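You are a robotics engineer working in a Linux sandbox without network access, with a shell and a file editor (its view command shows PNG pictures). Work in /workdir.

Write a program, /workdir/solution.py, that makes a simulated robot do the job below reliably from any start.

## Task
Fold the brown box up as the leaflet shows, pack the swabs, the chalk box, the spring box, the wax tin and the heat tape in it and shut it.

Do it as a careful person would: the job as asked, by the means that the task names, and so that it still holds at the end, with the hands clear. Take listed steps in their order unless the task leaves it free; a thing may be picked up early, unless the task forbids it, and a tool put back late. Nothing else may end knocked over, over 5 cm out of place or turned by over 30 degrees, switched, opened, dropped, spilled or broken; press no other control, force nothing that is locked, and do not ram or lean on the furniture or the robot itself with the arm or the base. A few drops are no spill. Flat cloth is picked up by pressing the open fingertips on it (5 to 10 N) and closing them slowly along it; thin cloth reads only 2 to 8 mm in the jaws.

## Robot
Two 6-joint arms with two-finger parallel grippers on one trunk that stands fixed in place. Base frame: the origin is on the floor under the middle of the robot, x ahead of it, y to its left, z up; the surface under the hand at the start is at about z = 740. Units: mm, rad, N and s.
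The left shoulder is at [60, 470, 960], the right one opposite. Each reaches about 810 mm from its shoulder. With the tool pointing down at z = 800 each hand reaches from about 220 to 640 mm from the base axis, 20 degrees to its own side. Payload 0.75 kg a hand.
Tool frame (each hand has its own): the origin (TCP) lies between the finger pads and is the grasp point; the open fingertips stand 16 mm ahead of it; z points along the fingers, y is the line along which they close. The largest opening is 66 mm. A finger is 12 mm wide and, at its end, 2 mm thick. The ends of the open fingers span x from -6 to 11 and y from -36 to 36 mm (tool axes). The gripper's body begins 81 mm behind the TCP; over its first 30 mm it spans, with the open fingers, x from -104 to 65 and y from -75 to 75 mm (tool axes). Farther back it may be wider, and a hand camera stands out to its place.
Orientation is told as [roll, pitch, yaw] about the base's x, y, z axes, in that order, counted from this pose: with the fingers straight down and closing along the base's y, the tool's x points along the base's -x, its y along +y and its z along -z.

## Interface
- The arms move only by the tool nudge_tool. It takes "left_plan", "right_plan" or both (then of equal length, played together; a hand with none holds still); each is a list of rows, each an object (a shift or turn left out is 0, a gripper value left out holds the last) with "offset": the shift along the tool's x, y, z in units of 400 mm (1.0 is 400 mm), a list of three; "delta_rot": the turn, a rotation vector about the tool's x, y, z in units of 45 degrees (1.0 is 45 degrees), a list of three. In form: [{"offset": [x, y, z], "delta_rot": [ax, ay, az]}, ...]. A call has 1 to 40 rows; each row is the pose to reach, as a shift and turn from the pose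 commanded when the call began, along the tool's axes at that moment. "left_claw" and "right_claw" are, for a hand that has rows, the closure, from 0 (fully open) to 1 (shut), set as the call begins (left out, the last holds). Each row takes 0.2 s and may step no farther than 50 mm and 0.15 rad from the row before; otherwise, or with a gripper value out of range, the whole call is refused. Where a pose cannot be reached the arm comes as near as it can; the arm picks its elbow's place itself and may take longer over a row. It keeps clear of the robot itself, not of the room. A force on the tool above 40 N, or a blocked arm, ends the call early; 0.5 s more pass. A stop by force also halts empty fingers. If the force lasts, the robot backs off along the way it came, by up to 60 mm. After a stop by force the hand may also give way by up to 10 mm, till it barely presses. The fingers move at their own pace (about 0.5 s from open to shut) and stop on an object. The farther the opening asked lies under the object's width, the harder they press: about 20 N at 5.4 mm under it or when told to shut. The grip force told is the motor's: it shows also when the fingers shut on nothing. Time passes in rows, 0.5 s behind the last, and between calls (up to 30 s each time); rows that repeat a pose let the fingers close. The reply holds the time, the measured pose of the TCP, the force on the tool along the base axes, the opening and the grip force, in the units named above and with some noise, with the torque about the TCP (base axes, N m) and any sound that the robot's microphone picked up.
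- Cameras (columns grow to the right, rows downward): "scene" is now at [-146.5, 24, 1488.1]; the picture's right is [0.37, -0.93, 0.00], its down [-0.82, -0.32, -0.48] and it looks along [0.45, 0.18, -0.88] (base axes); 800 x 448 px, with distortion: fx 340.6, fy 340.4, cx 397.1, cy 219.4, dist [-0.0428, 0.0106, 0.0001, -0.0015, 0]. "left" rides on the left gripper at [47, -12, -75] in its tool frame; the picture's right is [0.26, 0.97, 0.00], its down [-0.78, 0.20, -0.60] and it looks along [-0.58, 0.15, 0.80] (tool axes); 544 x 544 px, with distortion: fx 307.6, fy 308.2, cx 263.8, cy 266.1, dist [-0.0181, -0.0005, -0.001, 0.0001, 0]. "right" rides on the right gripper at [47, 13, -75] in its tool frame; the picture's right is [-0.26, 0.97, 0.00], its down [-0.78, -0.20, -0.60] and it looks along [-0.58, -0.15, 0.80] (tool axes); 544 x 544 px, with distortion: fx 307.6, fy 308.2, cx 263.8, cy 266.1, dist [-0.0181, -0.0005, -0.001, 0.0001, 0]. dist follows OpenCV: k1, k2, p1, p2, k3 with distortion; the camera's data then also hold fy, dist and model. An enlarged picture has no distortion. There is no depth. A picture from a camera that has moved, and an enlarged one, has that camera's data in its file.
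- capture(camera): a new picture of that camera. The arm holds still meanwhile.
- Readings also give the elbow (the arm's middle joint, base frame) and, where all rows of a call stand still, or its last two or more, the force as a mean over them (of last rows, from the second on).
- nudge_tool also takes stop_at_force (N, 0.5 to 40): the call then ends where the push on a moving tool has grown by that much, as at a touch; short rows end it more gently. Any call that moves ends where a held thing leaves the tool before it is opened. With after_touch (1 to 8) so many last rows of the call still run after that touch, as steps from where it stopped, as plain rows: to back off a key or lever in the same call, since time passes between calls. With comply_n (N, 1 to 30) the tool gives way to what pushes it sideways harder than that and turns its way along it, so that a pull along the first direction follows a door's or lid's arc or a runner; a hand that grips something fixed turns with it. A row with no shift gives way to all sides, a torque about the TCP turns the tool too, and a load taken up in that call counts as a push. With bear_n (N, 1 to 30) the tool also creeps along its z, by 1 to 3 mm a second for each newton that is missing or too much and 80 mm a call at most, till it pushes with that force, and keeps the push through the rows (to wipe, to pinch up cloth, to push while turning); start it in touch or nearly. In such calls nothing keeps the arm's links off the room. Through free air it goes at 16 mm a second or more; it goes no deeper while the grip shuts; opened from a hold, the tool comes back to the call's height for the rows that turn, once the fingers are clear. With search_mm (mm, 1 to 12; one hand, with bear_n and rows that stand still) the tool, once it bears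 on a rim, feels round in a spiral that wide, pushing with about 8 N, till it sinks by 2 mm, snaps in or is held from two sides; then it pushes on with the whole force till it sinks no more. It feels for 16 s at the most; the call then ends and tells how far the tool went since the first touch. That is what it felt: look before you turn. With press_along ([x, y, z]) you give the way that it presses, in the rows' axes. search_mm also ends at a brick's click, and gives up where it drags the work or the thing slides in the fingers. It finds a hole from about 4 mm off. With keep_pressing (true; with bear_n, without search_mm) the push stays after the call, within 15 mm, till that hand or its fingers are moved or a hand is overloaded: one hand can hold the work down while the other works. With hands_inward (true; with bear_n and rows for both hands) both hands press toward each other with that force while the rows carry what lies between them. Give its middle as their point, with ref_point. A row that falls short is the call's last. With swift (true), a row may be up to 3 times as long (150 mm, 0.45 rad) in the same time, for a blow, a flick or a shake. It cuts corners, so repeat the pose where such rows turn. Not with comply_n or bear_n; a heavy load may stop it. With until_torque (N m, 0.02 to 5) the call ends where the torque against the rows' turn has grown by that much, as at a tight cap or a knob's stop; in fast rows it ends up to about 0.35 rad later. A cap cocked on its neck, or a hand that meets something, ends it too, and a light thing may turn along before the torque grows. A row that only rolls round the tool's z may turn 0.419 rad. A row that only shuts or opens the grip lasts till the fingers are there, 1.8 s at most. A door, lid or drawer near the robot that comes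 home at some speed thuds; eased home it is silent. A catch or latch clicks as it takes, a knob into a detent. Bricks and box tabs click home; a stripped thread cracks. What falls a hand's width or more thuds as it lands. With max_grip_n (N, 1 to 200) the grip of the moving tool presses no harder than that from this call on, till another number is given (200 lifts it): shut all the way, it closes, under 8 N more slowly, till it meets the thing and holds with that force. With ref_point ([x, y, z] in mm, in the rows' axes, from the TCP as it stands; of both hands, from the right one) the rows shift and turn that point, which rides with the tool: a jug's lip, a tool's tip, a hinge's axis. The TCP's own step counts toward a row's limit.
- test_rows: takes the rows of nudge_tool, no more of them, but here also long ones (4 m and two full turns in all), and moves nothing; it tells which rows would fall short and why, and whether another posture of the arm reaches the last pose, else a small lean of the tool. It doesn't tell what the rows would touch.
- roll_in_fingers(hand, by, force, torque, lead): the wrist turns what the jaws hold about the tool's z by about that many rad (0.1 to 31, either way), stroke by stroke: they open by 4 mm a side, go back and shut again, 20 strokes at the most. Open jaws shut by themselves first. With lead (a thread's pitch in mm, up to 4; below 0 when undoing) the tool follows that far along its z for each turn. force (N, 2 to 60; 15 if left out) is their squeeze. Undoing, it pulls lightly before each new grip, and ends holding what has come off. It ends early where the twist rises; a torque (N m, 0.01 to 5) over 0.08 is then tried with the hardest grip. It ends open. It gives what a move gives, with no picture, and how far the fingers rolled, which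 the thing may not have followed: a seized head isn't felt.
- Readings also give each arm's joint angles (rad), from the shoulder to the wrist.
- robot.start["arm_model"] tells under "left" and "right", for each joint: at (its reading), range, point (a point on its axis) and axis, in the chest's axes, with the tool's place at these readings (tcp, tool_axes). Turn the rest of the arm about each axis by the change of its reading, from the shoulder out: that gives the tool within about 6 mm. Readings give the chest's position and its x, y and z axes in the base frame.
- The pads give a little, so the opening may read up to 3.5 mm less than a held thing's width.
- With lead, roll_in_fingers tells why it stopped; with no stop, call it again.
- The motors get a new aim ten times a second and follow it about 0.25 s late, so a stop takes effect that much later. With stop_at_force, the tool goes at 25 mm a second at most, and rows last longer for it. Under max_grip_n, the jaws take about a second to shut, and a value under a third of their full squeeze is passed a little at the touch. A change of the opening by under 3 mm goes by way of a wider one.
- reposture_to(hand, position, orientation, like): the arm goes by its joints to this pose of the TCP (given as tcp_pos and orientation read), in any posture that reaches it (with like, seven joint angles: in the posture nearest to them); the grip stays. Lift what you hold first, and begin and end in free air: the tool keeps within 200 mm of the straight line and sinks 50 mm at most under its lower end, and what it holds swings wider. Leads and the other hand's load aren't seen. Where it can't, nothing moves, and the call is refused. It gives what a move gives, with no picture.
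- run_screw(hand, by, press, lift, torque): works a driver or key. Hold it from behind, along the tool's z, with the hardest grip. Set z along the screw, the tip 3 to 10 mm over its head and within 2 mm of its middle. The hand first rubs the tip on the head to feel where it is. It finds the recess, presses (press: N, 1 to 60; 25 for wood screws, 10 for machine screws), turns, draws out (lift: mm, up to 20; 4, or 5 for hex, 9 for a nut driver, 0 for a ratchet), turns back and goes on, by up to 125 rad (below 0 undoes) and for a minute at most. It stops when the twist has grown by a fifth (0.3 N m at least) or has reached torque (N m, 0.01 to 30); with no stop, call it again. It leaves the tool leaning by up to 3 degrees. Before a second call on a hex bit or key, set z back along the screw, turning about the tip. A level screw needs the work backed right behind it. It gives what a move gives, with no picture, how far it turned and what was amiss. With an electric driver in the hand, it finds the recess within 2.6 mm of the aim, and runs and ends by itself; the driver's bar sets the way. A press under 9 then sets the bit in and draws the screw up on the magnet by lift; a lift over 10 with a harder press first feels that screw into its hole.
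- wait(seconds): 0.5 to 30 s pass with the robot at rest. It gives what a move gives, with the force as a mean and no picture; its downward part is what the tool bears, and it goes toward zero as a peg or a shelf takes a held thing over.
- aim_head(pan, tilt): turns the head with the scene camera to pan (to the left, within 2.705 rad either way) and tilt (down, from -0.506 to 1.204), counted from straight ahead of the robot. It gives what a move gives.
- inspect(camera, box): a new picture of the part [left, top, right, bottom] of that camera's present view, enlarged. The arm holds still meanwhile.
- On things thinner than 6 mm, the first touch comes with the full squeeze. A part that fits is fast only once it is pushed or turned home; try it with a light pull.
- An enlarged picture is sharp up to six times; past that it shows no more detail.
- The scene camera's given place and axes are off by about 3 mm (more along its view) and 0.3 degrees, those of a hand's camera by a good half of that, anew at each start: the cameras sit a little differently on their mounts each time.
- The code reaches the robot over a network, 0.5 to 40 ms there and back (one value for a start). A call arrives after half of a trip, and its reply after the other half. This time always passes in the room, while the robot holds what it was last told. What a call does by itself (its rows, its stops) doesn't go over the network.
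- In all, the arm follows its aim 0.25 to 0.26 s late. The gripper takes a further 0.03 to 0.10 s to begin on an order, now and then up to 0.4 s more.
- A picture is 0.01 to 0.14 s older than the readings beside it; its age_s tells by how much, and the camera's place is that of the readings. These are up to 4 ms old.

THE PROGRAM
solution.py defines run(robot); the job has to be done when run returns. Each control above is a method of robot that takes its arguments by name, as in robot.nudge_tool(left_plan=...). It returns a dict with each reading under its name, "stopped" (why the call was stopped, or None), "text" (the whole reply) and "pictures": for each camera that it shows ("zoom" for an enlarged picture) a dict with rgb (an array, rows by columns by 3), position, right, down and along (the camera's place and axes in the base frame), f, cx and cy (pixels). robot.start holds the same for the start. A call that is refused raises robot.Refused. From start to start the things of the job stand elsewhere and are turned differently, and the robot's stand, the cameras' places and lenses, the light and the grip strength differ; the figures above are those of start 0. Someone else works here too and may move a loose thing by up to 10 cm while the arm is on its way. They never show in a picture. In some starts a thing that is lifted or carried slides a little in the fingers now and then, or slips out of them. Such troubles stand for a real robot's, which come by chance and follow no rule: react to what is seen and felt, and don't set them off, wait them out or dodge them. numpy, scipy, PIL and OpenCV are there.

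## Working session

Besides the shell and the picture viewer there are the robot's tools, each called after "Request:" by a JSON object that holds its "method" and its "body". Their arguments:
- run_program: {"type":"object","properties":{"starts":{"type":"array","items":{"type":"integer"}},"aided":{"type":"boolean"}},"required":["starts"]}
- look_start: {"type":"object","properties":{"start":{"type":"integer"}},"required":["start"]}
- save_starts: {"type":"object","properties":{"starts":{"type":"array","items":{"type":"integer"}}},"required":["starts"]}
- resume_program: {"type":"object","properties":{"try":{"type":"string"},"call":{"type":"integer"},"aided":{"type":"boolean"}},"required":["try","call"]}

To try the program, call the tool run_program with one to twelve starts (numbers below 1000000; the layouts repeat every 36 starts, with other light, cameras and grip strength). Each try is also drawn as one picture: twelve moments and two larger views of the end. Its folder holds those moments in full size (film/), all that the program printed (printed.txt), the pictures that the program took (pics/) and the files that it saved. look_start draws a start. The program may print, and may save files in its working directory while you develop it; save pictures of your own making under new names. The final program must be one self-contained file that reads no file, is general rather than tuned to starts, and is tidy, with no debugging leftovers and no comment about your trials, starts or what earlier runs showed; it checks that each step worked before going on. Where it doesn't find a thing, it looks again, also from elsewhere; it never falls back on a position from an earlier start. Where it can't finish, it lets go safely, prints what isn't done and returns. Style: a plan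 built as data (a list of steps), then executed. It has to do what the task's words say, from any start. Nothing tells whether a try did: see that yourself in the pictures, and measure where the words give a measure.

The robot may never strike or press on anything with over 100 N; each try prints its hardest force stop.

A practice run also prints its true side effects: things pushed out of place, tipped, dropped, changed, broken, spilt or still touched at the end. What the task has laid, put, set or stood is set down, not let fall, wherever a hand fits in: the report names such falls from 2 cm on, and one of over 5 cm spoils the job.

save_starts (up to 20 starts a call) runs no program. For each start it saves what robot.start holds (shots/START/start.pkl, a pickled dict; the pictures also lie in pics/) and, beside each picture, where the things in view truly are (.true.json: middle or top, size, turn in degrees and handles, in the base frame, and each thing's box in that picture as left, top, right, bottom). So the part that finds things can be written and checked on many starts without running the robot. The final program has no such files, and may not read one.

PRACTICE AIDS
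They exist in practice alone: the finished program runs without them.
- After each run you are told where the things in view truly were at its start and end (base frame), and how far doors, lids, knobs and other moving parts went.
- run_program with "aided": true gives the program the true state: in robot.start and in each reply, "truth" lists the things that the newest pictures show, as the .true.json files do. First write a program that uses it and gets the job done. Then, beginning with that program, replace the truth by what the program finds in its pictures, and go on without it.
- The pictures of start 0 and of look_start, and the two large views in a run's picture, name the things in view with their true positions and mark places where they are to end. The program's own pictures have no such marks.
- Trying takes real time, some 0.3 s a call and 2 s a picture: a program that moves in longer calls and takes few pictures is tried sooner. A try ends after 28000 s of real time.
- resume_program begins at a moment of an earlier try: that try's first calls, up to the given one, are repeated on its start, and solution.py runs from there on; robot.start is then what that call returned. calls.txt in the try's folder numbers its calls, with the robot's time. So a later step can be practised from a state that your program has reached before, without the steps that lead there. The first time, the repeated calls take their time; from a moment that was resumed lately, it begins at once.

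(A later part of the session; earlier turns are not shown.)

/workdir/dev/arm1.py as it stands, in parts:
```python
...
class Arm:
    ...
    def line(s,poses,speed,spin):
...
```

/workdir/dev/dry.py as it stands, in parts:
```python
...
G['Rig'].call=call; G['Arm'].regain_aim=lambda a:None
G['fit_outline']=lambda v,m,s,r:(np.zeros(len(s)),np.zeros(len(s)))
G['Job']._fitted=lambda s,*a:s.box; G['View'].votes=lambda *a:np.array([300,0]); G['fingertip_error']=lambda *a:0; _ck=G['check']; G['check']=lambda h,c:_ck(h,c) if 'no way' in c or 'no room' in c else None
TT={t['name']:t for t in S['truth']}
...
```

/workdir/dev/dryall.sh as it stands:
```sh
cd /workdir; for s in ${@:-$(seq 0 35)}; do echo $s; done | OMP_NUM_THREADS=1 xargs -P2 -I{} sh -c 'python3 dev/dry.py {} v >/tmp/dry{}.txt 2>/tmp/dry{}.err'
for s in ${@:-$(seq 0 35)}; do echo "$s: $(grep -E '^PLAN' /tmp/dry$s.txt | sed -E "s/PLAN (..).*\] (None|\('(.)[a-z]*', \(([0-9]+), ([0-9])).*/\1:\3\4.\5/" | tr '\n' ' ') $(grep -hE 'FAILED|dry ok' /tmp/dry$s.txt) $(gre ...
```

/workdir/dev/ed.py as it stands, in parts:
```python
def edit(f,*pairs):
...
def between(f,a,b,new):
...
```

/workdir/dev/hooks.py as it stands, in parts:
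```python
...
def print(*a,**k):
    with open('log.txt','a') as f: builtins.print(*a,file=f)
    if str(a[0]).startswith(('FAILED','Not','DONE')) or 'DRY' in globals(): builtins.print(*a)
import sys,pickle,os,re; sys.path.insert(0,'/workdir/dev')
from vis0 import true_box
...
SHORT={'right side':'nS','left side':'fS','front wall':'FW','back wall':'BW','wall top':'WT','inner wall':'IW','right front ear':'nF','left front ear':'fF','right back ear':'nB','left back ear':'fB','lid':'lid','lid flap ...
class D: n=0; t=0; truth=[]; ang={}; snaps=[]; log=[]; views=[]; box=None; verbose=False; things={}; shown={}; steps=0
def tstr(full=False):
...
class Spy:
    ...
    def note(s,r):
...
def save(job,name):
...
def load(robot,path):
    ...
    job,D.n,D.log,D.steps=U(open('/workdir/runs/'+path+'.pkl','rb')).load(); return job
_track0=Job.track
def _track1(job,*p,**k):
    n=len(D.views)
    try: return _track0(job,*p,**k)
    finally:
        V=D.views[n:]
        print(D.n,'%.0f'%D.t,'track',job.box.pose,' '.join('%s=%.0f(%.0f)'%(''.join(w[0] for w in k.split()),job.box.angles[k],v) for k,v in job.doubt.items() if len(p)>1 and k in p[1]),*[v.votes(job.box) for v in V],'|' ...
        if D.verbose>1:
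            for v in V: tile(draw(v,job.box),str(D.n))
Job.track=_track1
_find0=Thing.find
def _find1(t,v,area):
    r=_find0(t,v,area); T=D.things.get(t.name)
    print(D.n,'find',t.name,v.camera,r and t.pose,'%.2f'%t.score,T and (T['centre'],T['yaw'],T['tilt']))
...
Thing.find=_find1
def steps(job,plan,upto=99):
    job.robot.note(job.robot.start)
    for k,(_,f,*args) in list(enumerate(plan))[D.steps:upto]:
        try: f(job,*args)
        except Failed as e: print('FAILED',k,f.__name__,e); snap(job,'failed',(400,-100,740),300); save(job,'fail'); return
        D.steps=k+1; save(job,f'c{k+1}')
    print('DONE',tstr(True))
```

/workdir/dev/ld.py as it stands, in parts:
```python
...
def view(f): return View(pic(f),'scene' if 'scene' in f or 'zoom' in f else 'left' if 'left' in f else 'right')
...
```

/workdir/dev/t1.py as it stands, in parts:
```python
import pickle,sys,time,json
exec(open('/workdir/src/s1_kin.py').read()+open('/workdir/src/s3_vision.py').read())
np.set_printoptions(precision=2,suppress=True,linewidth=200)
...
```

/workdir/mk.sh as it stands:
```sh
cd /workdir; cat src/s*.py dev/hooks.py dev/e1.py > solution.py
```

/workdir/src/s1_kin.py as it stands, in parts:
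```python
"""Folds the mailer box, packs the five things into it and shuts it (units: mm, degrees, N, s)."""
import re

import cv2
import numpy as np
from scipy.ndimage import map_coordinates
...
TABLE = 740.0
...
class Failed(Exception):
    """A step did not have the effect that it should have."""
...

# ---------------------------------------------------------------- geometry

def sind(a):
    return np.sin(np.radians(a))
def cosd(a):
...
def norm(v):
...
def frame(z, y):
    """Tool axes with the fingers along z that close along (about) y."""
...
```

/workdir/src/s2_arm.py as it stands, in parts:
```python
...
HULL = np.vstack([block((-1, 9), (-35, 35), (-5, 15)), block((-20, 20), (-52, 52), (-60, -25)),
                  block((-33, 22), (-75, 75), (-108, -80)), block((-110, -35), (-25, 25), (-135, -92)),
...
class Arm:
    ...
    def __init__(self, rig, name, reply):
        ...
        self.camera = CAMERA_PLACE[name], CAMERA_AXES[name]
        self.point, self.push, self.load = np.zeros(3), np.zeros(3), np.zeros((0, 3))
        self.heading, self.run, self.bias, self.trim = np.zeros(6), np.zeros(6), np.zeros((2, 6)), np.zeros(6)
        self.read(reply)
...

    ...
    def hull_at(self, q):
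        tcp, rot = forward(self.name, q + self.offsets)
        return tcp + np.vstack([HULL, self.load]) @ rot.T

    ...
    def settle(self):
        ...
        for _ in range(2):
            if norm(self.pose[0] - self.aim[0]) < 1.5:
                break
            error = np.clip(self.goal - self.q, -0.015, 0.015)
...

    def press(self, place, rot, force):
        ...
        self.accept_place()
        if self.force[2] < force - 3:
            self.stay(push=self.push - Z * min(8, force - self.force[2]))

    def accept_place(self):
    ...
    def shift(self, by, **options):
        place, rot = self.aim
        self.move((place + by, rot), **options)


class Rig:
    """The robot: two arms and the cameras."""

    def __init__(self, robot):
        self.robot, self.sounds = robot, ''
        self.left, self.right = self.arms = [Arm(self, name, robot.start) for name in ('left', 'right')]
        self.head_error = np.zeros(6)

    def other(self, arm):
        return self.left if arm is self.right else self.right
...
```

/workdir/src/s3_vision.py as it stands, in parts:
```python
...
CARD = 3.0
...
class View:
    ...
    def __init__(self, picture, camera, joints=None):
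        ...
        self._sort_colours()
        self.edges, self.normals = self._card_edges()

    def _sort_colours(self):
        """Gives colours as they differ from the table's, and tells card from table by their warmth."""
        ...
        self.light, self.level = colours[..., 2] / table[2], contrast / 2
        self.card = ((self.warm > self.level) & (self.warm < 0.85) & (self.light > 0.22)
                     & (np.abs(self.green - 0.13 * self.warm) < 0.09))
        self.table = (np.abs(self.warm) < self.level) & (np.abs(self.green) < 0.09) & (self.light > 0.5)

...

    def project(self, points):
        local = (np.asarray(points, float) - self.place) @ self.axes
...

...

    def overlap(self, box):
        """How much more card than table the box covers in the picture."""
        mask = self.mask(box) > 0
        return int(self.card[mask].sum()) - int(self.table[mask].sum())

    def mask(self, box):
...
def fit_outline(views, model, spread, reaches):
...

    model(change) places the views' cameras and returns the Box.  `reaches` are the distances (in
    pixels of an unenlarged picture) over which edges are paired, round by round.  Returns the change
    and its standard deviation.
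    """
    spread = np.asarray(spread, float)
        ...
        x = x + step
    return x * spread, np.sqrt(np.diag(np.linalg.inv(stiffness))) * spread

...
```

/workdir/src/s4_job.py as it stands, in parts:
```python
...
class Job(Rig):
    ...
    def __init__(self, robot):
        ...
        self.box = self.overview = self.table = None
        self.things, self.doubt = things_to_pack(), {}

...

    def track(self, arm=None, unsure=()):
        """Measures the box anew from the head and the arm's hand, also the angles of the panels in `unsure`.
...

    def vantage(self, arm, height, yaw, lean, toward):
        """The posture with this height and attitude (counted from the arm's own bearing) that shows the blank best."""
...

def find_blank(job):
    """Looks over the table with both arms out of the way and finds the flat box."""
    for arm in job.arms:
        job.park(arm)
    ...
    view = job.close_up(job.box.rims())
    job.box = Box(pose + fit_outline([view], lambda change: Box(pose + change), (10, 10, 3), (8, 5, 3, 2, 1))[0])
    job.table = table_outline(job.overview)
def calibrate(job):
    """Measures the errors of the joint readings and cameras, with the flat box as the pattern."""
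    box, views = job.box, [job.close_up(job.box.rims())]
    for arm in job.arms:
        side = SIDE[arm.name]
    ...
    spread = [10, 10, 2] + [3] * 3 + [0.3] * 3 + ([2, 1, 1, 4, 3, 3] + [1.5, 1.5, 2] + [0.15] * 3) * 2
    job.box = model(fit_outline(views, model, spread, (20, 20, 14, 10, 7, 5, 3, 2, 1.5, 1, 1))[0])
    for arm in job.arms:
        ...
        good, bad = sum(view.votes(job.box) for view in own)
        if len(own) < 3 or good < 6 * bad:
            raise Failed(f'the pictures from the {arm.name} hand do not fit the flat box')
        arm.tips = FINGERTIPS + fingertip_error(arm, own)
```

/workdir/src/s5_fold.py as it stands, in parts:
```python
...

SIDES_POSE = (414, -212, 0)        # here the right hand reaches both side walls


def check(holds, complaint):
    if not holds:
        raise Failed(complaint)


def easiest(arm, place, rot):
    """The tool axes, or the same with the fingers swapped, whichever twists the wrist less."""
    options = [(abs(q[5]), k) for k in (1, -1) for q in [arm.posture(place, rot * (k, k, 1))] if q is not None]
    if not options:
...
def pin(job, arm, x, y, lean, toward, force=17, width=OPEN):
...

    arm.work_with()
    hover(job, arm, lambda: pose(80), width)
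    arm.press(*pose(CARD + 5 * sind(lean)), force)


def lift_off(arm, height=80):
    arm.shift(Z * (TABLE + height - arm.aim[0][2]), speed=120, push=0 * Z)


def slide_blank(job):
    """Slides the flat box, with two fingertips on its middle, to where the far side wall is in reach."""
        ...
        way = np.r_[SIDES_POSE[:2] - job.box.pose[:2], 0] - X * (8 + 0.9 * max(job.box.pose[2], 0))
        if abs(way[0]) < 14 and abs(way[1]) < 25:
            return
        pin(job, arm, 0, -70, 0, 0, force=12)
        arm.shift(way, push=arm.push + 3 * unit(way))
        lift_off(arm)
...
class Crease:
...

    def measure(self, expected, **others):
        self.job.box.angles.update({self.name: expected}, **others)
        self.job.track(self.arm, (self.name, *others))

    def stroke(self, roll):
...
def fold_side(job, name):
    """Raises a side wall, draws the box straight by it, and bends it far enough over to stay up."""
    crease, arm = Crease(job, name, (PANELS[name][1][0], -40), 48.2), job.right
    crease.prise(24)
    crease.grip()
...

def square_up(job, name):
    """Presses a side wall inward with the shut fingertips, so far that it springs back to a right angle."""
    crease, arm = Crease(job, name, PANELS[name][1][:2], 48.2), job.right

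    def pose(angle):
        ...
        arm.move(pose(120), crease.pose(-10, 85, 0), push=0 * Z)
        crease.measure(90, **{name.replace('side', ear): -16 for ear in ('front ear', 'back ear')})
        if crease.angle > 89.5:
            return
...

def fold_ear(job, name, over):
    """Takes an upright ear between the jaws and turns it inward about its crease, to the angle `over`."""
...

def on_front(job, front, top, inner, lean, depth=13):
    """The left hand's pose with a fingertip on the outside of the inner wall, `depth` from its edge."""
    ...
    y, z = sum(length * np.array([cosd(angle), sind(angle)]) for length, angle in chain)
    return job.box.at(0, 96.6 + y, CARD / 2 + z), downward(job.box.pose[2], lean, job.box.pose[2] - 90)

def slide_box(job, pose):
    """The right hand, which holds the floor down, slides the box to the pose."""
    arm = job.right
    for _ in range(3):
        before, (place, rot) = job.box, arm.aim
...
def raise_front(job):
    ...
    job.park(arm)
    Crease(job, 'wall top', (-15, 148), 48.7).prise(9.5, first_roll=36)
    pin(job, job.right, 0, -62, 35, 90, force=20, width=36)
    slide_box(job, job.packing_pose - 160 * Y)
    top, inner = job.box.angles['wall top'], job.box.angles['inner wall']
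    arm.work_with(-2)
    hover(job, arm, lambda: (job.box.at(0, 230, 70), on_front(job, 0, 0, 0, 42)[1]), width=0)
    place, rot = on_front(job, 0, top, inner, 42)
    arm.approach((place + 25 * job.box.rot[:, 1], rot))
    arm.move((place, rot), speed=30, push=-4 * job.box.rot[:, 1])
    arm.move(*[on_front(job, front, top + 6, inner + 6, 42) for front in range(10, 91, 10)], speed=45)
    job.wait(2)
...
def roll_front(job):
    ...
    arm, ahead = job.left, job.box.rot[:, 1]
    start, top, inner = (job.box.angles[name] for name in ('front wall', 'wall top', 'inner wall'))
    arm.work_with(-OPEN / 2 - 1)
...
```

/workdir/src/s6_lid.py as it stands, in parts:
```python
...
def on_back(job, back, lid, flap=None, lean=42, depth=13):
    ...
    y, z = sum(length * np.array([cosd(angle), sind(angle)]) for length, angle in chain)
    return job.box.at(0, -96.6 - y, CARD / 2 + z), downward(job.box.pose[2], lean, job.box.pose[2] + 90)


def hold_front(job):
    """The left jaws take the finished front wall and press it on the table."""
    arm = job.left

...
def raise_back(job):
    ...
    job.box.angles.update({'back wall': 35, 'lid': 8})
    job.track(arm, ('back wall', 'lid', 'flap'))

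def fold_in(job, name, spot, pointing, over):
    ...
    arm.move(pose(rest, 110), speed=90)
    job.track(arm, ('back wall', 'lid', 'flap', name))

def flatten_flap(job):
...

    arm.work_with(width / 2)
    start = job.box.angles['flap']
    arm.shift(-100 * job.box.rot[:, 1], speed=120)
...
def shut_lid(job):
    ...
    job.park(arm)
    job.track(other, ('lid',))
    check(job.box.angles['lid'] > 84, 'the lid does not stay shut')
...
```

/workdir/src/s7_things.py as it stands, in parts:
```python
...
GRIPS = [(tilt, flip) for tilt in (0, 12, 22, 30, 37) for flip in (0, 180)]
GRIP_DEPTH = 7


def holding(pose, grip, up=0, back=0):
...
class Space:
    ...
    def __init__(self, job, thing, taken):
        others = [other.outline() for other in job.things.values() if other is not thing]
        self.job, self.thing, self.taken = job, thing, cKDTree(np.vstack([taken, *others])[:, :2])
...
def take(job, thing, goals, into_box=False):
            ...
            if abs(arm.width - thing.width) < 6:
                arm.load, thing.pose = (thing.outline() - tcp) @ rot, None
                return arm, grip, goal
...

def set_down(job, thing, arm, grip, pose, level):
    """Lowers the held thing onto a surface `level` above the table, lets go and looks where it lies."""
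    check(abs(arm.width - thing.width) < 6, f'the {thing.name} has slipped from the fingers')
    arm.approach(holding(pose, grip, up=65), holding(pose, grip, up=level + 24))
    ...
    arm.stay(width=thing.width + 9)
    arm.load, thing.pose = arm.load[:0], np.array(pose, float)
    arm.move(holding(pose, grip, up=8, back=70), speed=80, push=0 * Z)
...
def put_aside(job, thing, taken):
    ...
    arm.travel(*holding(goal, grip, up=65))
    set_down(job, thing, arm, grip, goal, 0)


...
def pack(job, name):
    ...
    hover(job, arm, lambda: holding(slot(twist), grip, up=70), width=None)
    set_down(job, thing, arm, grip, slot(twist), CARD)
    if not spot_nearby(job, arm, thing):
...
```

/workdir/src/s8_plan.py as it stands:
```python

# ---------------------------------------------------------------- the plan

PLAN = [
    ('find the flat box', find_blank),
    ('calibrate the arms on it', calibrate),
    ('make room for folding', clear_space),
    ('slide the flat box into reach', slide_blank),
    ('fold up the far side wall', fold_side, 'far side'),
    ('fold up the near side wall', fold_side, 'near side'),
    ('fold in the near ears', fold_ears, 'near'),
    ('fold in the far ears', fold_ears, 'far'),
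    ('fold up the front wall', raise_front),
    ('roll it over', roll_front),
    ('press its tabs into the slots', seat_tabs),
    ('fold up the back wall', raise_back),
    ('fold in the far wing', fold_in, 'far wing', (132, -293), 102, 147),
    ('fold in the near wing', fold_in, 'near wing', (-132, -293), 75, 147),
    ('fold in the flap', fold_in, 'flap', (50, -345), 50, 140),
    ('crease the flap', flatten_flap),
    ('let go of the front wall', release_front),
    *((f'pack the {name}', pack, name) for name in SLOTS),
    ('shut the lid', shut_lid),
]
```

View /tmp/a.jpg

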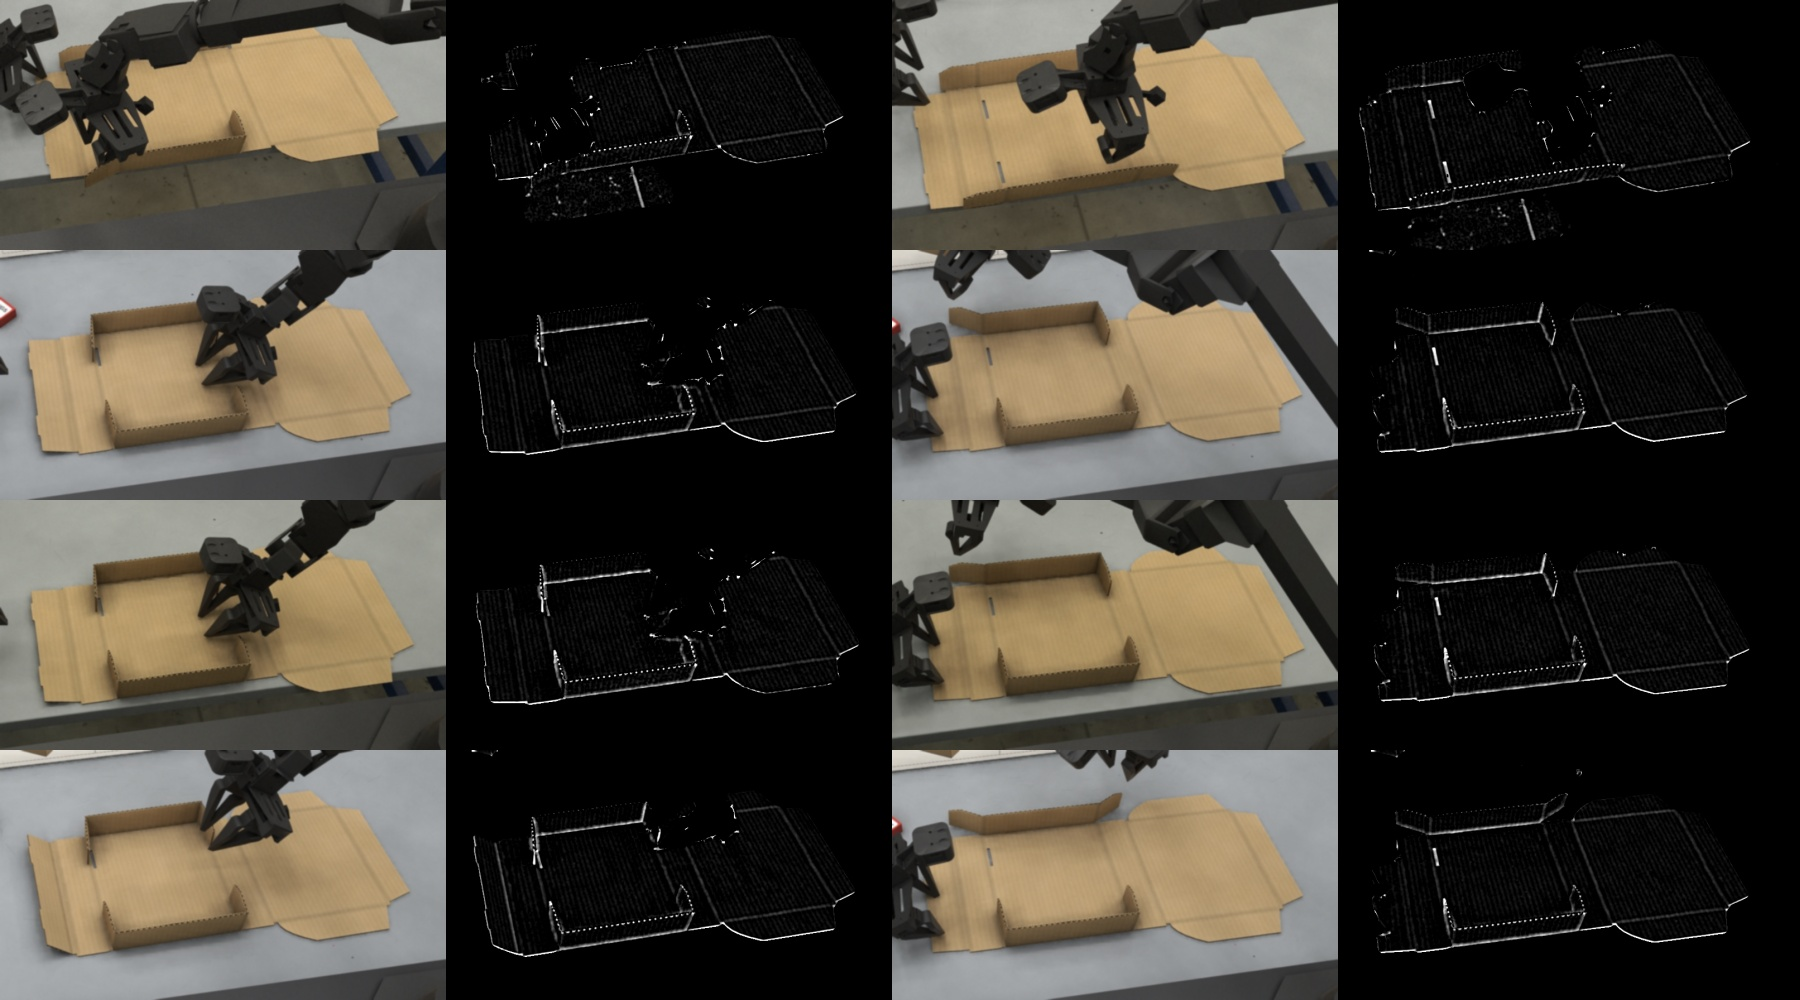

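```bash
cd /workdir && cp -r src /tmp/src_072 && cat > /tmp/e.py <<'E'
import sys; sys.path.insert(0,'/workdir/dev')
from ed import *
edit('src/s1_kin.py','import re\n','import re\nfrom collections import namedtuple\nfrom contextlib import suppress\n')
edit('src/s2_arm.py','''        if self.force[2] < force - 3:
            self.stay(push=self.push - Z * min(8, force - self.force[2]))
''','''        if not force - 3 < self.force[2] < force + 6:
            self.stay(push=self.push - Z * np.clip(force - self.force[2], 0, 8))
''',
'''        self.point, self.push, self.load = np.zeros(3), np.zeros(3), np.zeros((0, 3))
''','''        self.point, self.push, self.load = np.zeros(3), np.zeros(3), None
''',
"np.vstack([HULL, self.load]) @ rot.T","(np.vstack([HULL, self.load.outline]) if self.load else HULL) @ rot.T",
'''            if norm(self.pose[0] - self.aim[0]) < 1.5:
''','''            if norm(self.pose[0] - self.aim[0]) < 1.5 or norm(self.force) > 25:
''',
'''        self.move((place + by, rot), **options)
''','''        self.move((place + by, rot), **options)

    def draw_back(self):
        """Stops pushing, lets go of card and draws the hand back along its fingers."""
        self.work_with()
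        self.goal = self.q
        self.stay(push=0 * Z)
        if 1 < self.width < 28:
            self.stay(width=self.width + 20, grip=200)
        with suppress(Unreachable):
            self.shift(10 * Z - 60 * self.aim[1][:, 2], grip=200)
''')
edit('src/s3_vision.py','''        self.card = ((self.warm > self.level) & (self.warm < 0.85) & (self.light > 0.22)
''','''        self.card = ((self.warm * np.minimum(1, self.light / 0.8) > self.level) & (self.warm < 0.85)
''',
'''        self.edges, self.normals = self._card_edges()
''','''        self.edges, self.normals = self._card_edges()
        self.cuts = self._cut_edges()
''',
'''    def project(self, points):''','''    def _cut_edges(self):
        """How much each pixel looks like a cut edge of the card, which shows as a thin dark line."""
        size = (2 * int(max(self.f, 1000) / 230) + 1,) * 2
        dark = 1 - self.light / (cv2.morphologyEx(self.light, cv2.MORPH_CLOSE, np.ones(size)) + 1e-3)
        return cv2.GaussianBlur(np.clip(dark, 0, 0.25) * (cv2.blur(1.0 * self.card, size) > 0.4), (0, 0), size[0] / 6)

    def project(self, points):''',
'''    def overlap(self, box):
        """How much more card than table the box covers in the picture."""
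        mask = self.mask(box) > 0
        return int(self.card[mask].sum()) - int(self.table[mask].sum())
''','''    def likeness(self, box):
        """How much more card than table the box covers, and how well its rims lie on cut edges (about in mm2)."""
        mask, scale = self.mask(box) > 0, (self.place[2] - TABLE) / self.f
        cuts = map_coordinates(self.cuts, self.project(box.rims()).T[::-1], order=1)
        return (int(self.card[mask].sum()) - int(self.table[mask].sum())) * scale**2 + 60 * cuts.sum()
''')
between('src/s4_job.py','    def track(','    def vantage(','''    def track(self, arm=None, unsure=(), unknown=()):
        """Measures the box anew from the head and the arm's hand, and returns how far it has moved.

        The angles of the panels in `unsure` are refined, those of the panels in `unknown` are searched for.
        """
        before = self.box
        views = [self.close_up(before.rims())] + ([self.look(arm)] if arm else [])
        box = self._fitted(before, views, unsure, unknown)
        good, bad = sum(view.votes(box) for view in views)
        if good < 60 + 2.5 * bad:
            moved = Box(search_box(self.look(), before, before.pose[2] + np.arange(-45, 46, 3))[1], before.angles)
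            views[0] = self.close_up(np.vstack([before.rims(), moved.rims()]))
            box = max(box, self._fitted(moved, views, unsure, unknown),
                      key=lambda option: sum(view.votes(option) for view in views) @ (1, -1))
            good, bad = sum(view.votes(box) for view in views)
            check(good > 40 + 1.3 * bad, 'the box does not look as it should')
        self.box = box
        return float(np.linalg.norm(box.rims() - Box(before.pose, box.angles).rims(), axis=1).mean())

    def _fitted(self, box, views, unsure, unknown):
        for name in unknown:
            expected = box.angles[name]
            box = max((box.bent(name, angle) for angle in range(-78 if 'ear' in name else 0, 118, 3)),
                      key=lambda bent: sum(view.likeness(bent) for view in views) - abs(bent.angles[name] - expected))
        unsure = (*unknown, *unsure)
        names = [name for name, angle in box.angles.items() if name in unsure or abs(angle) > 5]

        def model(change):
            self.place_camera(views[0])
            views[0].place = views[0].place + np.r_[change[3:5], 0]
            return Box(box.pose + change[:3], {**box.angles, **{n: box.angles[n] + c for n, c in zip(names, change[5:])}})

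        spread = [15, 15, 5, 1.5, 1.5] + [25 if name in unsure else 2 for name in names]
        fitted = model(fit_outline(views, model, spread, (14, 10, 7, 5, 3, 2, 1.5, 1)))
        return Box(fitted.pose, {**box.angles, **{name: fitted.angles[name] for name in unsure}})

''')
edit('src/s3_vision.py','''over which edges are paired, round by round.  Returns the change
    and its standard deviation.
''','''over which edges are paired, round by round.
''','    return x * spread, np.sqrt(np.diag(np.linalg.inv(stiffness))) * spread','    return x * spread')
edit('src/s4_job.py','self.things, self.doubt = things_to_pack(), {}','self.things = things_to_pack()',
"(8, 5, 3, 2, 1))[0])","(8, 5, 3, 2, 1)))","1.5, 1, 1))[0])","1.5, 1, 1)))",
'''    box, views = job.box, [job.close_up(job.box.rims())]
''','''    find_blank(job)
    box, views = job.box, [job.close_up(job.box.rims())]
''',
'''        if len(own) < 3 or good < 6 * bad:
''','''        if good < 6 * bad:
            job.box = model(np.zeros(len(spread)))
''')
edit('src/s5_fold.py','''def check(holds, complaint):
    if not holds:
        raise Failed(complaint)


''','')
edit('src/s1_kin.py','''

# ---------------------------------------------------------------- geometry''','''

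def check(holds, complaint):
    if not holds:
        raise Failed(complaint)


# ---------------------------------------------------------------- geometry''')
edit('src/s5_fold.py','''    arm.work_with()
    hover(job, arm, lambda: pose(80), width)
''','''    arm.work_with()
    if arm.push.any():
        if norm(arm.pose[0] - pose(CARD)[0]) < 25:
            return
        lift_off(arm)
    hover(job, arm, lambda: pose(80), width)
''',
'def slide_blank(job):','def slide_blank(job, slack=14):',
'abs(way[0]) < 14 and abs(way[1]) < 25','abs(way[0]) < slack and abs(way[1]) < 2 * slack',
'''        pin(job, arm, 0, -70, 0, 0, force=12)
''','''        pin(job, arm, 0, -70, 0, 0, force=10)
''',
'''    crease, arm = Crease(job, name, (PANELS[name][1][0], -40), 48.2), job.right
''','''    slide_blank(job, 22)
    crease, arm = Crease(job, name, (PANELS[name][1][0], -40), 48.2), job.right
''',
'''def square_up(job, name):''','''def hold_blank(job, name):
    """The left hand holds the front flap down, out of the way of the work on this panel."""
    if not job.left.push.any():
        slide_blank(job, 22)
    pin(job, job.left, 58 if 'near' in name else -40, 180, 35, -90)


def square_up(job, name):''',
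'''    crease, arm = Crease(job, name, PANELS[name][1][:2], 48.2), job.right
''','''    hold_blank(job, name)
    crease, arm = Crease(job, name, PANELS[name][1][:2], 48.2), job.right
''',
'''        crease.measure(90, **{name.replace('side', ear): -16 for ear in ('front ear', 'back ear')})
        if crease.angle > 89.5:''','''        crease.measure(90, *(name.replace('side', ear) for ear in ('front ear', 'back ear')))
        if crease.angle > 88.5:''',
'''    def measure(self, expected, **others):
        self.job.box.angles.update({self.name: expected}, **others)
        self.job.track(self.arm, (self.name, *others))
''','''    def measure(self, expected, *unknown):
        self.job.box.angles[self.name] = expected
        self.job.track(self.arm, (self.name,), unknown)
''')
between('src/s5_fold.py','def fold_ear(','def on_front(','''def fold_ear(job, name):
    """Takes an upright ear between the jaws and turns it inward about its crease, so far that it stays square."""
    arm, (across, along), over, rest = job.right, np.sign(PANELS[name][1][:2]), 157, 91

    def pose(angle, up=25):
        way = job.box.rot @ (-across * sind(angle), along * cosd(angle), 0)
        return job.box.at(108 * across, 93.2 * along, up) + 44 * way, frame(way * 0.18 - Z, across * np.cross(way, Z))

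    hold_blank(job, name)
    start = job.box.angles[name]
    arm.work_with()
    hover(job, arm, lambda: pose(start, 85), width=38)
    arm.approach(pose(start))
    arm.stay(width=0)
    check(arm.width > 1, f'the {name} is not between the jaws')
    arm.move(*[pose(angle) for angle in np.linspace(start, over, 12)], spin=42)
    job.wait(5 if across < 0 else 10)
    check(arm.width > 1, f'the {name} has slipped from the jaws')
    arm.move(*[pose(angle) for angle in np.linspace(over - 10, rest, 5)], spin=42)
    job.box.angles[name] = rest
    arm.move(pose(rest, 85), width=38, speed=90)
    if along > 0:
        arm.shift(-90 * Y, speed=150)


''')
edit('src/s5_fold.py',"return job.box.at(0, 96.6 + y, CARD / 2 + z), downward","return job.box.at(0, 96.6 + y, max(CARD / 2 + z, 3)), downward",
'''    Crease(job, 'wall top', (-15, 148), 48.7).prise(9.5, first_roll=36)
    pin(job, job.right, 0, -62, 35, 90, force=20, width=36)
''','''    if job.box.angles['front wall'] < 6:
        Crease(job, 'wall top', (-15, 148), 48.7).prise(9.5, first_roll=36)
''',
'''    """The right hand, which holds the floor down, slides the box to the pose."""
    arm = job.right
''','''    """The right hand slides the box to the pose and goes on holding its floor down."""
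    arm = job.right
    pin(job, arm, 0, -62, 35, 90, force=20, width=36)
''',
'''    top, inner = job.box.angles['wall top'], job.box.angles['inner wall']
''','''    start, top, inner = (job.box.angles[name] for name in FRONT)
''',
"place, rot = on_front(job, 0, top, inner, 42)","place, rot = on_front(job, start, top, inner, 42)",
"for front in range(10, 91, 10)], speed=45)","for front in np.linspace(start + 10, 90, 9)], speed=45)",
"for name in ('front wall', 'wall top', 'inner wall'))","for name in FRONT)",
"reaches both side walls\n","reaches both side walls\nFRONT, BACK = ('front wall', 'wall top', 'inner wall'), ('back wall', 'lid', 'flap')\n")
s=open('src/s6_lid.py').read()
s=s.replace("job.track(arm, ('back wall', 'lid', 'flap'))","job.track(arm, BACK, BACK[:1])").replace("job.track(arm, ('back wall', 'lid', 'flap', name))","job.track(arm, (*BACK, name), BACK[:1])").replace("job.track(other, ('lid',))","job.track(other, unknown=('lid',))")
open('src/s6_lid.py','w').write(s)
edit('src/s6_lid.py','''    arm.work_with()
    hover(job, arm, lambda: pose(85), width=40)
    arm.press(*pose(CARD), 14)
    arm.stay(width=0)
''','''    if not arm.push.any():
        arm.work_with()
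        hover(job, arm, lambda: pose(85), width=40)
        arm.press(*pose(CARD), 14)
        arm.stay(width=0)
        check(5 < arm.width < 12, 'the front wall is not between the jaws')
''',
'''    arm.work_with()
    start = max(''','''    hold_front(job)
    arm.work_with()
    start = max(''',
'''    arm.work_with(width / 2)
''','''    hold_front(job)
    arm.work_with(width / 2)
''',
"return job.box.at(0, -96.6 - y, CARD / 2 + z), downward","return job.box.at(0, -96.6 - y, max(CARD / 2 + z, 3)), downward")
edit('src/s7_things.py','''GRIP_DEPTH = 7
''','''GRIP_DEPTH = 7
Load = namedtuple('Load', 'thing grip outline')
''',
"arm.load, thing.pose = (thing.outline() - tcp) @ rot, None","arm.load, thing.pose = Load(thing, grip, (thing.outline() - tcp) @ rot), None",
'''def set_down(job, thing, arm, grip, pose, level):
    """Lowers the held thing onto a surface `level` above the table, lets go and looks where it lies."""
''','''def set_down(arm, pose, level):
    """Lowers the held thing onto a surface `level` above the table and lets go."""
    thing, grip, _ = arm.load
''',
"arm.load[:0], np.array","None, np.array",
"    set_down(job, thing, arm, grip, goal, 0)\n",'''    set_down(arm, goal, 0)


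def unload(job, arm):
    """Sets what the hand still holds down on a free place of the table."""
    thing, grip, _ = arm.load
    if abs(arm.width - thing.width) < 6:
        arm.work_with(z=-GRIP_DEPTH)
        places = [(price, np.add(place, twist * Z)) for price, place in Space(job, thing, job.box.surface()).free_places()
                  for twist in (0, 180)]
        check(places, f'there is no room for the {thing.name}')
        goal = min(places, key=lambda option: option[0] + effort(arm, option[1], grip))[1]
        arm.travel(*holding(goal, grip, up=65))
        set_down(arm, goal, 0)
    arm.load = None
''',
"set_down(job, thing, arm, grip, slot(twist), CARD)","set_down(arm, slot(twist), CARD)",
"for other in job.things.values() if other is not thing]","for other in job.things.values() if other is not thing and other.pose is not None]")
open('src/s8_plan.py','w').write('''

# ---------------------------------------------------------------- the plan

ATTEMPTS = 4
Step = namedtuple('Step', 'text action arguments panels', defaults=((), ()))      # `panels` are those that it bends


def fold_step(text, action, panel):
    return Step(f'{text} the {panel}', action, (panel,), (panel,))


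PLAN = [
    Step('find the flat box and calibrate the arms on it', calibrate),
    Step('make room for folding', clear_space),
    Step('slide the flat box into reach', slide_blank),
    fold_step('fold up', fold_side, 'far side'),
    fold_step('fold up', fold_side, 'near side'),
    fold_step('square', square_up, 'near side'),
    fold_step('fold in', fold_ear, 'near back ear'),
    fold_step('fold in', fold_ear, 'near front ear'),
    fold_step('square', square_up, 'far side'),
    fold_step('fold in', fold_ear, 'far back ear'),
    fold_step('fold in', fold_ear, 'far front ear'),
    Step('fold up the front wall', raise_front, (), FRONT),
    Step('roll it over', roll_front, (), FRONT),
    Step('press its tabs into the slots', seat_tabs),
    Step('fold up the back wall', raise_back, (), BACK),
    Step('fold in the far wing', fold_in, ('far wing', (132, -293), 102, 147), (*BACK, 'far wing')),
    Step('fold in the near wing', fold_in, ('near wing', (-132, -293), 75, 147), (*BACK, 'near wing')),
    Step('fold in the flap', fold_in, ('flap', (50, -345), 50, 140), BACK),
    Step('crease the flap', flatten_flap, (), BACK),
    Step('let go of the front wall', release_front),
    *(Step(f'pack the {name}', pack, (name,)) for name in SLOTS),
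    Step('shut the lid', shut_lid, (), BACK[:2]),
]


def stand_back(job):
    """Lets go of everything safely and parks both arms."""
    for arm in reversed(job.arms):
        with suppress(Failed):
            arm.draw_back()
    for arm in sorted(job.arms, key=lambda hand: bool(hand.load)):
        if arm.load:
            unload(job, arm)
        job.park(arm)


def carry_out(job, step):
    """Does a step; after a failure it stands back, looks at the box anew and tries again."""
    for attempt in range(ATTEMPTS):
        try:
            if attempt:
                stand_back(job)
            if attempt and job.box:
                job.track(unknown=step.panels)
            return step.action(job, *step.arguments)
        except Failed as failure:
            print(f'Could not {step.text}: {failure}.')
    raise Failed(step.text)


def run(robot):
    job = Job(robot)
    for number, step in enumerate(PLAN):
        try:
            carry_out(job, step)
        except Failed:
            with suppress(Failed):
                stand_back(job)
            print('Not done:', '; '.join(step.text for step in PLAN[number:]) + '.')
            return
    print('Done: the box is folded, packed and shut.')
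''')
between('dev/hooks.py','_track0=Job.track','_find0=','''_track0=Job.track
def _track1(job,arm=None,unsure=(),unknown=()):
    n=len(D.views); b0=Box(job.box.pose,job.box.angles)
    try: return _track0(job,arm,unsure,unknown)
    finally:
        V=D.views[n:]
        print(D.n,'%.0f'%D.t,'track',job.box.pose,' '.join('%s=%.0f/%.0f'%(''.join(w[0] for w in k.split()),job.box.angles[k],D.ang.get(MINE[k],np.nan)) for k in dict.fromkeys((*unknown,*unsure))),*[v.votes(job.box) for v in V],'|',tstr())
        if 'DRY' not in globals():
            pickle.dump(dict(views=[dict(jpg=cv2.imencode('.jpg',v.rgb.clip(0,255).astype(np.uint8),[1,96])[1],f=v.f,c=v.centre,place=v.place,axes=v.axes,given=v.given,camera=v.camera) for v in V],before=vars(b0),after=vars(job.box),truth={k:D.ang.get(v) for k,v in MINE.items()},unsure=unsure,unknown=unknown),open(f'tr{D.n:03d}.pkl','wb'))
        del D.views[:]
Job.track=_track1
MINE={k.replace('right','near').replace('left','far').replace('lid ',''):v for k,v in SHORT.items()}
''')
between('dev/hooks.py','def steps(',None,'''def steps(job,plan,upto=99):
    job.robot.note(job.robot.start)
    for k,step in list(enumerate(plan))[D.steps:upto]:
        try: carry_out(job,step)
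        except Failed as e:
            print('FAILED',k,e,tstr(True)); save(job,'fail')
            with suppress(Failed): stand_back(job)
            return
        D.steps=k+1; save(job,f'c{k+1}')
    print('DONE',tstr(True))
''')
edit('dev/hooks.py',"builtins.print(*a)\nimport sys","builtins.print(' '.join(map(str,a))[:150+900*('DRY' in globals())])\nimport sys","('FAILED','Not','DONE')","('FAILED','Not','DONE','Could')")
E
python3 /tmp/e.py && sh mk.sh && sed -i "s/^G\['Job'\]._fitted=lambda s,\*a:s.box/G['Job']._fitted=lambda s,b,*a:b/; s/(np.zeros(len(s)),np.zeros(len(s)))/np.zeros(len(s))/" dev/dry.py && sh dev/dryall.sh 23 22; tail -5 /tmp/dry23.err; grep Could /tmp/dry2[23].txt; du -sh runs; df -h /workdir | tail -1
```

```text
23: wa:l0.0 he:l0.0 sw:l0.0 ch:l12.0 sp:. sp:. sp:l12.0 wa:l22.0 he:l0.0  dry ok 993 s 0 views 
22: wa:l0.0 sw:l0.1 sp:. sp:l12.0 sw:l0.0 ch:l12.0 sp:l12.0 wa:l22.0 he:l22.1  dry ok 1022 s 0 views DRY leaflet ['move+13', 'approach+2', 'press+2'] 631.3259408275253
DRY leaflet ['move+13', 'press+3', 'pin+12'] 632.8259378056938
DRY leaflet ['stay+2', 'press+6', 'pin+12'] 632.8259378056938
2.2G	runs
/dev/vda        252G  4.0G   78G   5% /
```

```bash
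cd /workdir && sed -i "s/w\[3:6\]/w[4:8]/g" dev/dry.py && sh dev/dryall.sh 22; grep -n "CHECKPOINT c[123] " runs/072_start22/log.txt; python3 -c "
import json
for s in range(36):
    T=json.load(open(f'shots/{s}/pics/000_scene.true.json'))['things']
    print(s,[(t['name'][:9],t['centre'][:2],round((t.get('yaw',0)+360)%360-180)) for t in T if t['name']=='brown box' or 'leaf' in t['name']])
"
```

```text
22: wa:l0.0 sw:l0.1 sp:. sp:l12.0 sw:l0.0 ch:l12.0 sp:l12.0 wa:l22.0 he:l22.1  dry ok 1022 s 0 views DRY leaflet ['approach+2', 'press+2', 'pin+12', 'slide_blank+7'] 631.3259408275253
DRY leaflet ['press+3', 'pin+12', 'slide_blank+7', 'carry_out+8'] 632.8259378056938
DRY leaflet ['press+6', 'pin+12', 'slide_blank+7', 'carry_out+8'] 632.8259378056938
3:CHECKPOINT c1 7 8 B547,-291,741,3 t0 
30:CHECKPOINT c2 46 70 B547,-291,741,3 t0 
92:CHECKPOINT c3 95 158 B547,-291,741,3 t0 
0 [('brown box', [372.0, -133.0], -18)]
1 [('brown box', [411.0, -210.0], -10)]
2 [('brown box', [438.0, -260.0], 5)]
3 [('brown box', [448.0, -107.0], -34)]
4 [('brown box', [424.0, -106.0], -18)]
5 [('brown box', [476.0, -180.0], -16)]
6 [('brown box', [511.0, -368.0], -1)]
7 [('brown box', [537.0, -267.0], 0)]
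8 [('brown box', [422.0, -317.0], -4)]
9 [('brown box', [380.0, -268.0], -24)]
10 [('brown box', [392.0, -155.0], -26)]
11 [('brown box', [444.0, -95.0], 15)]
12 [('brown box', [416.0, -222.0], -16)]
13 [('brown box', [414.0, -277.0], -4)]
14 [('brown box', [504.0, -298.0], -3)]
15 [('brown box', [414.0, -278.0], -5)]
16 [('brown box', [378.0, -195.0], 6)]
17 [('brown box', [406.0, -284.0], 6)]
18 [('brown box', [368.0, -242.0], -13)]
19 [('brown box', [426.0, -236.0], 6)]
20 [('brown box', [414.0, -237.0], -13)]
21 [('brown box', [437.0, -242.0], 17)]
22 [('brown box', [547.0, -291.0], 3)]
23 [('brown box', [437.0, -215.0], 8)]
24 [('brown box', [379.0, -212.0], -7)]
25 [('brown box', [408.0, -288.0], 2)]
26 [('brown box', [386.0, -295.0], -21)]
27 [('brown box', [380.0, -340.0], -8)]
28 [('brown box', [521.0, -277.0], -8)]
29 [('brown box', [375.0, -333.0], 15)]
30 [('brown box', [436.0, -164.0], -19)]
31 [('brown box', [371.0, -322.0], -18)]
32 [('brown box', [445.0, -266.0], 15)]
33 [('brown box', [350.0, -278.0], -1)]
34 [('brown box', [420.0, -307.0], -3)]
35 [('brown box', [371.0, -149.0], -28)]
```

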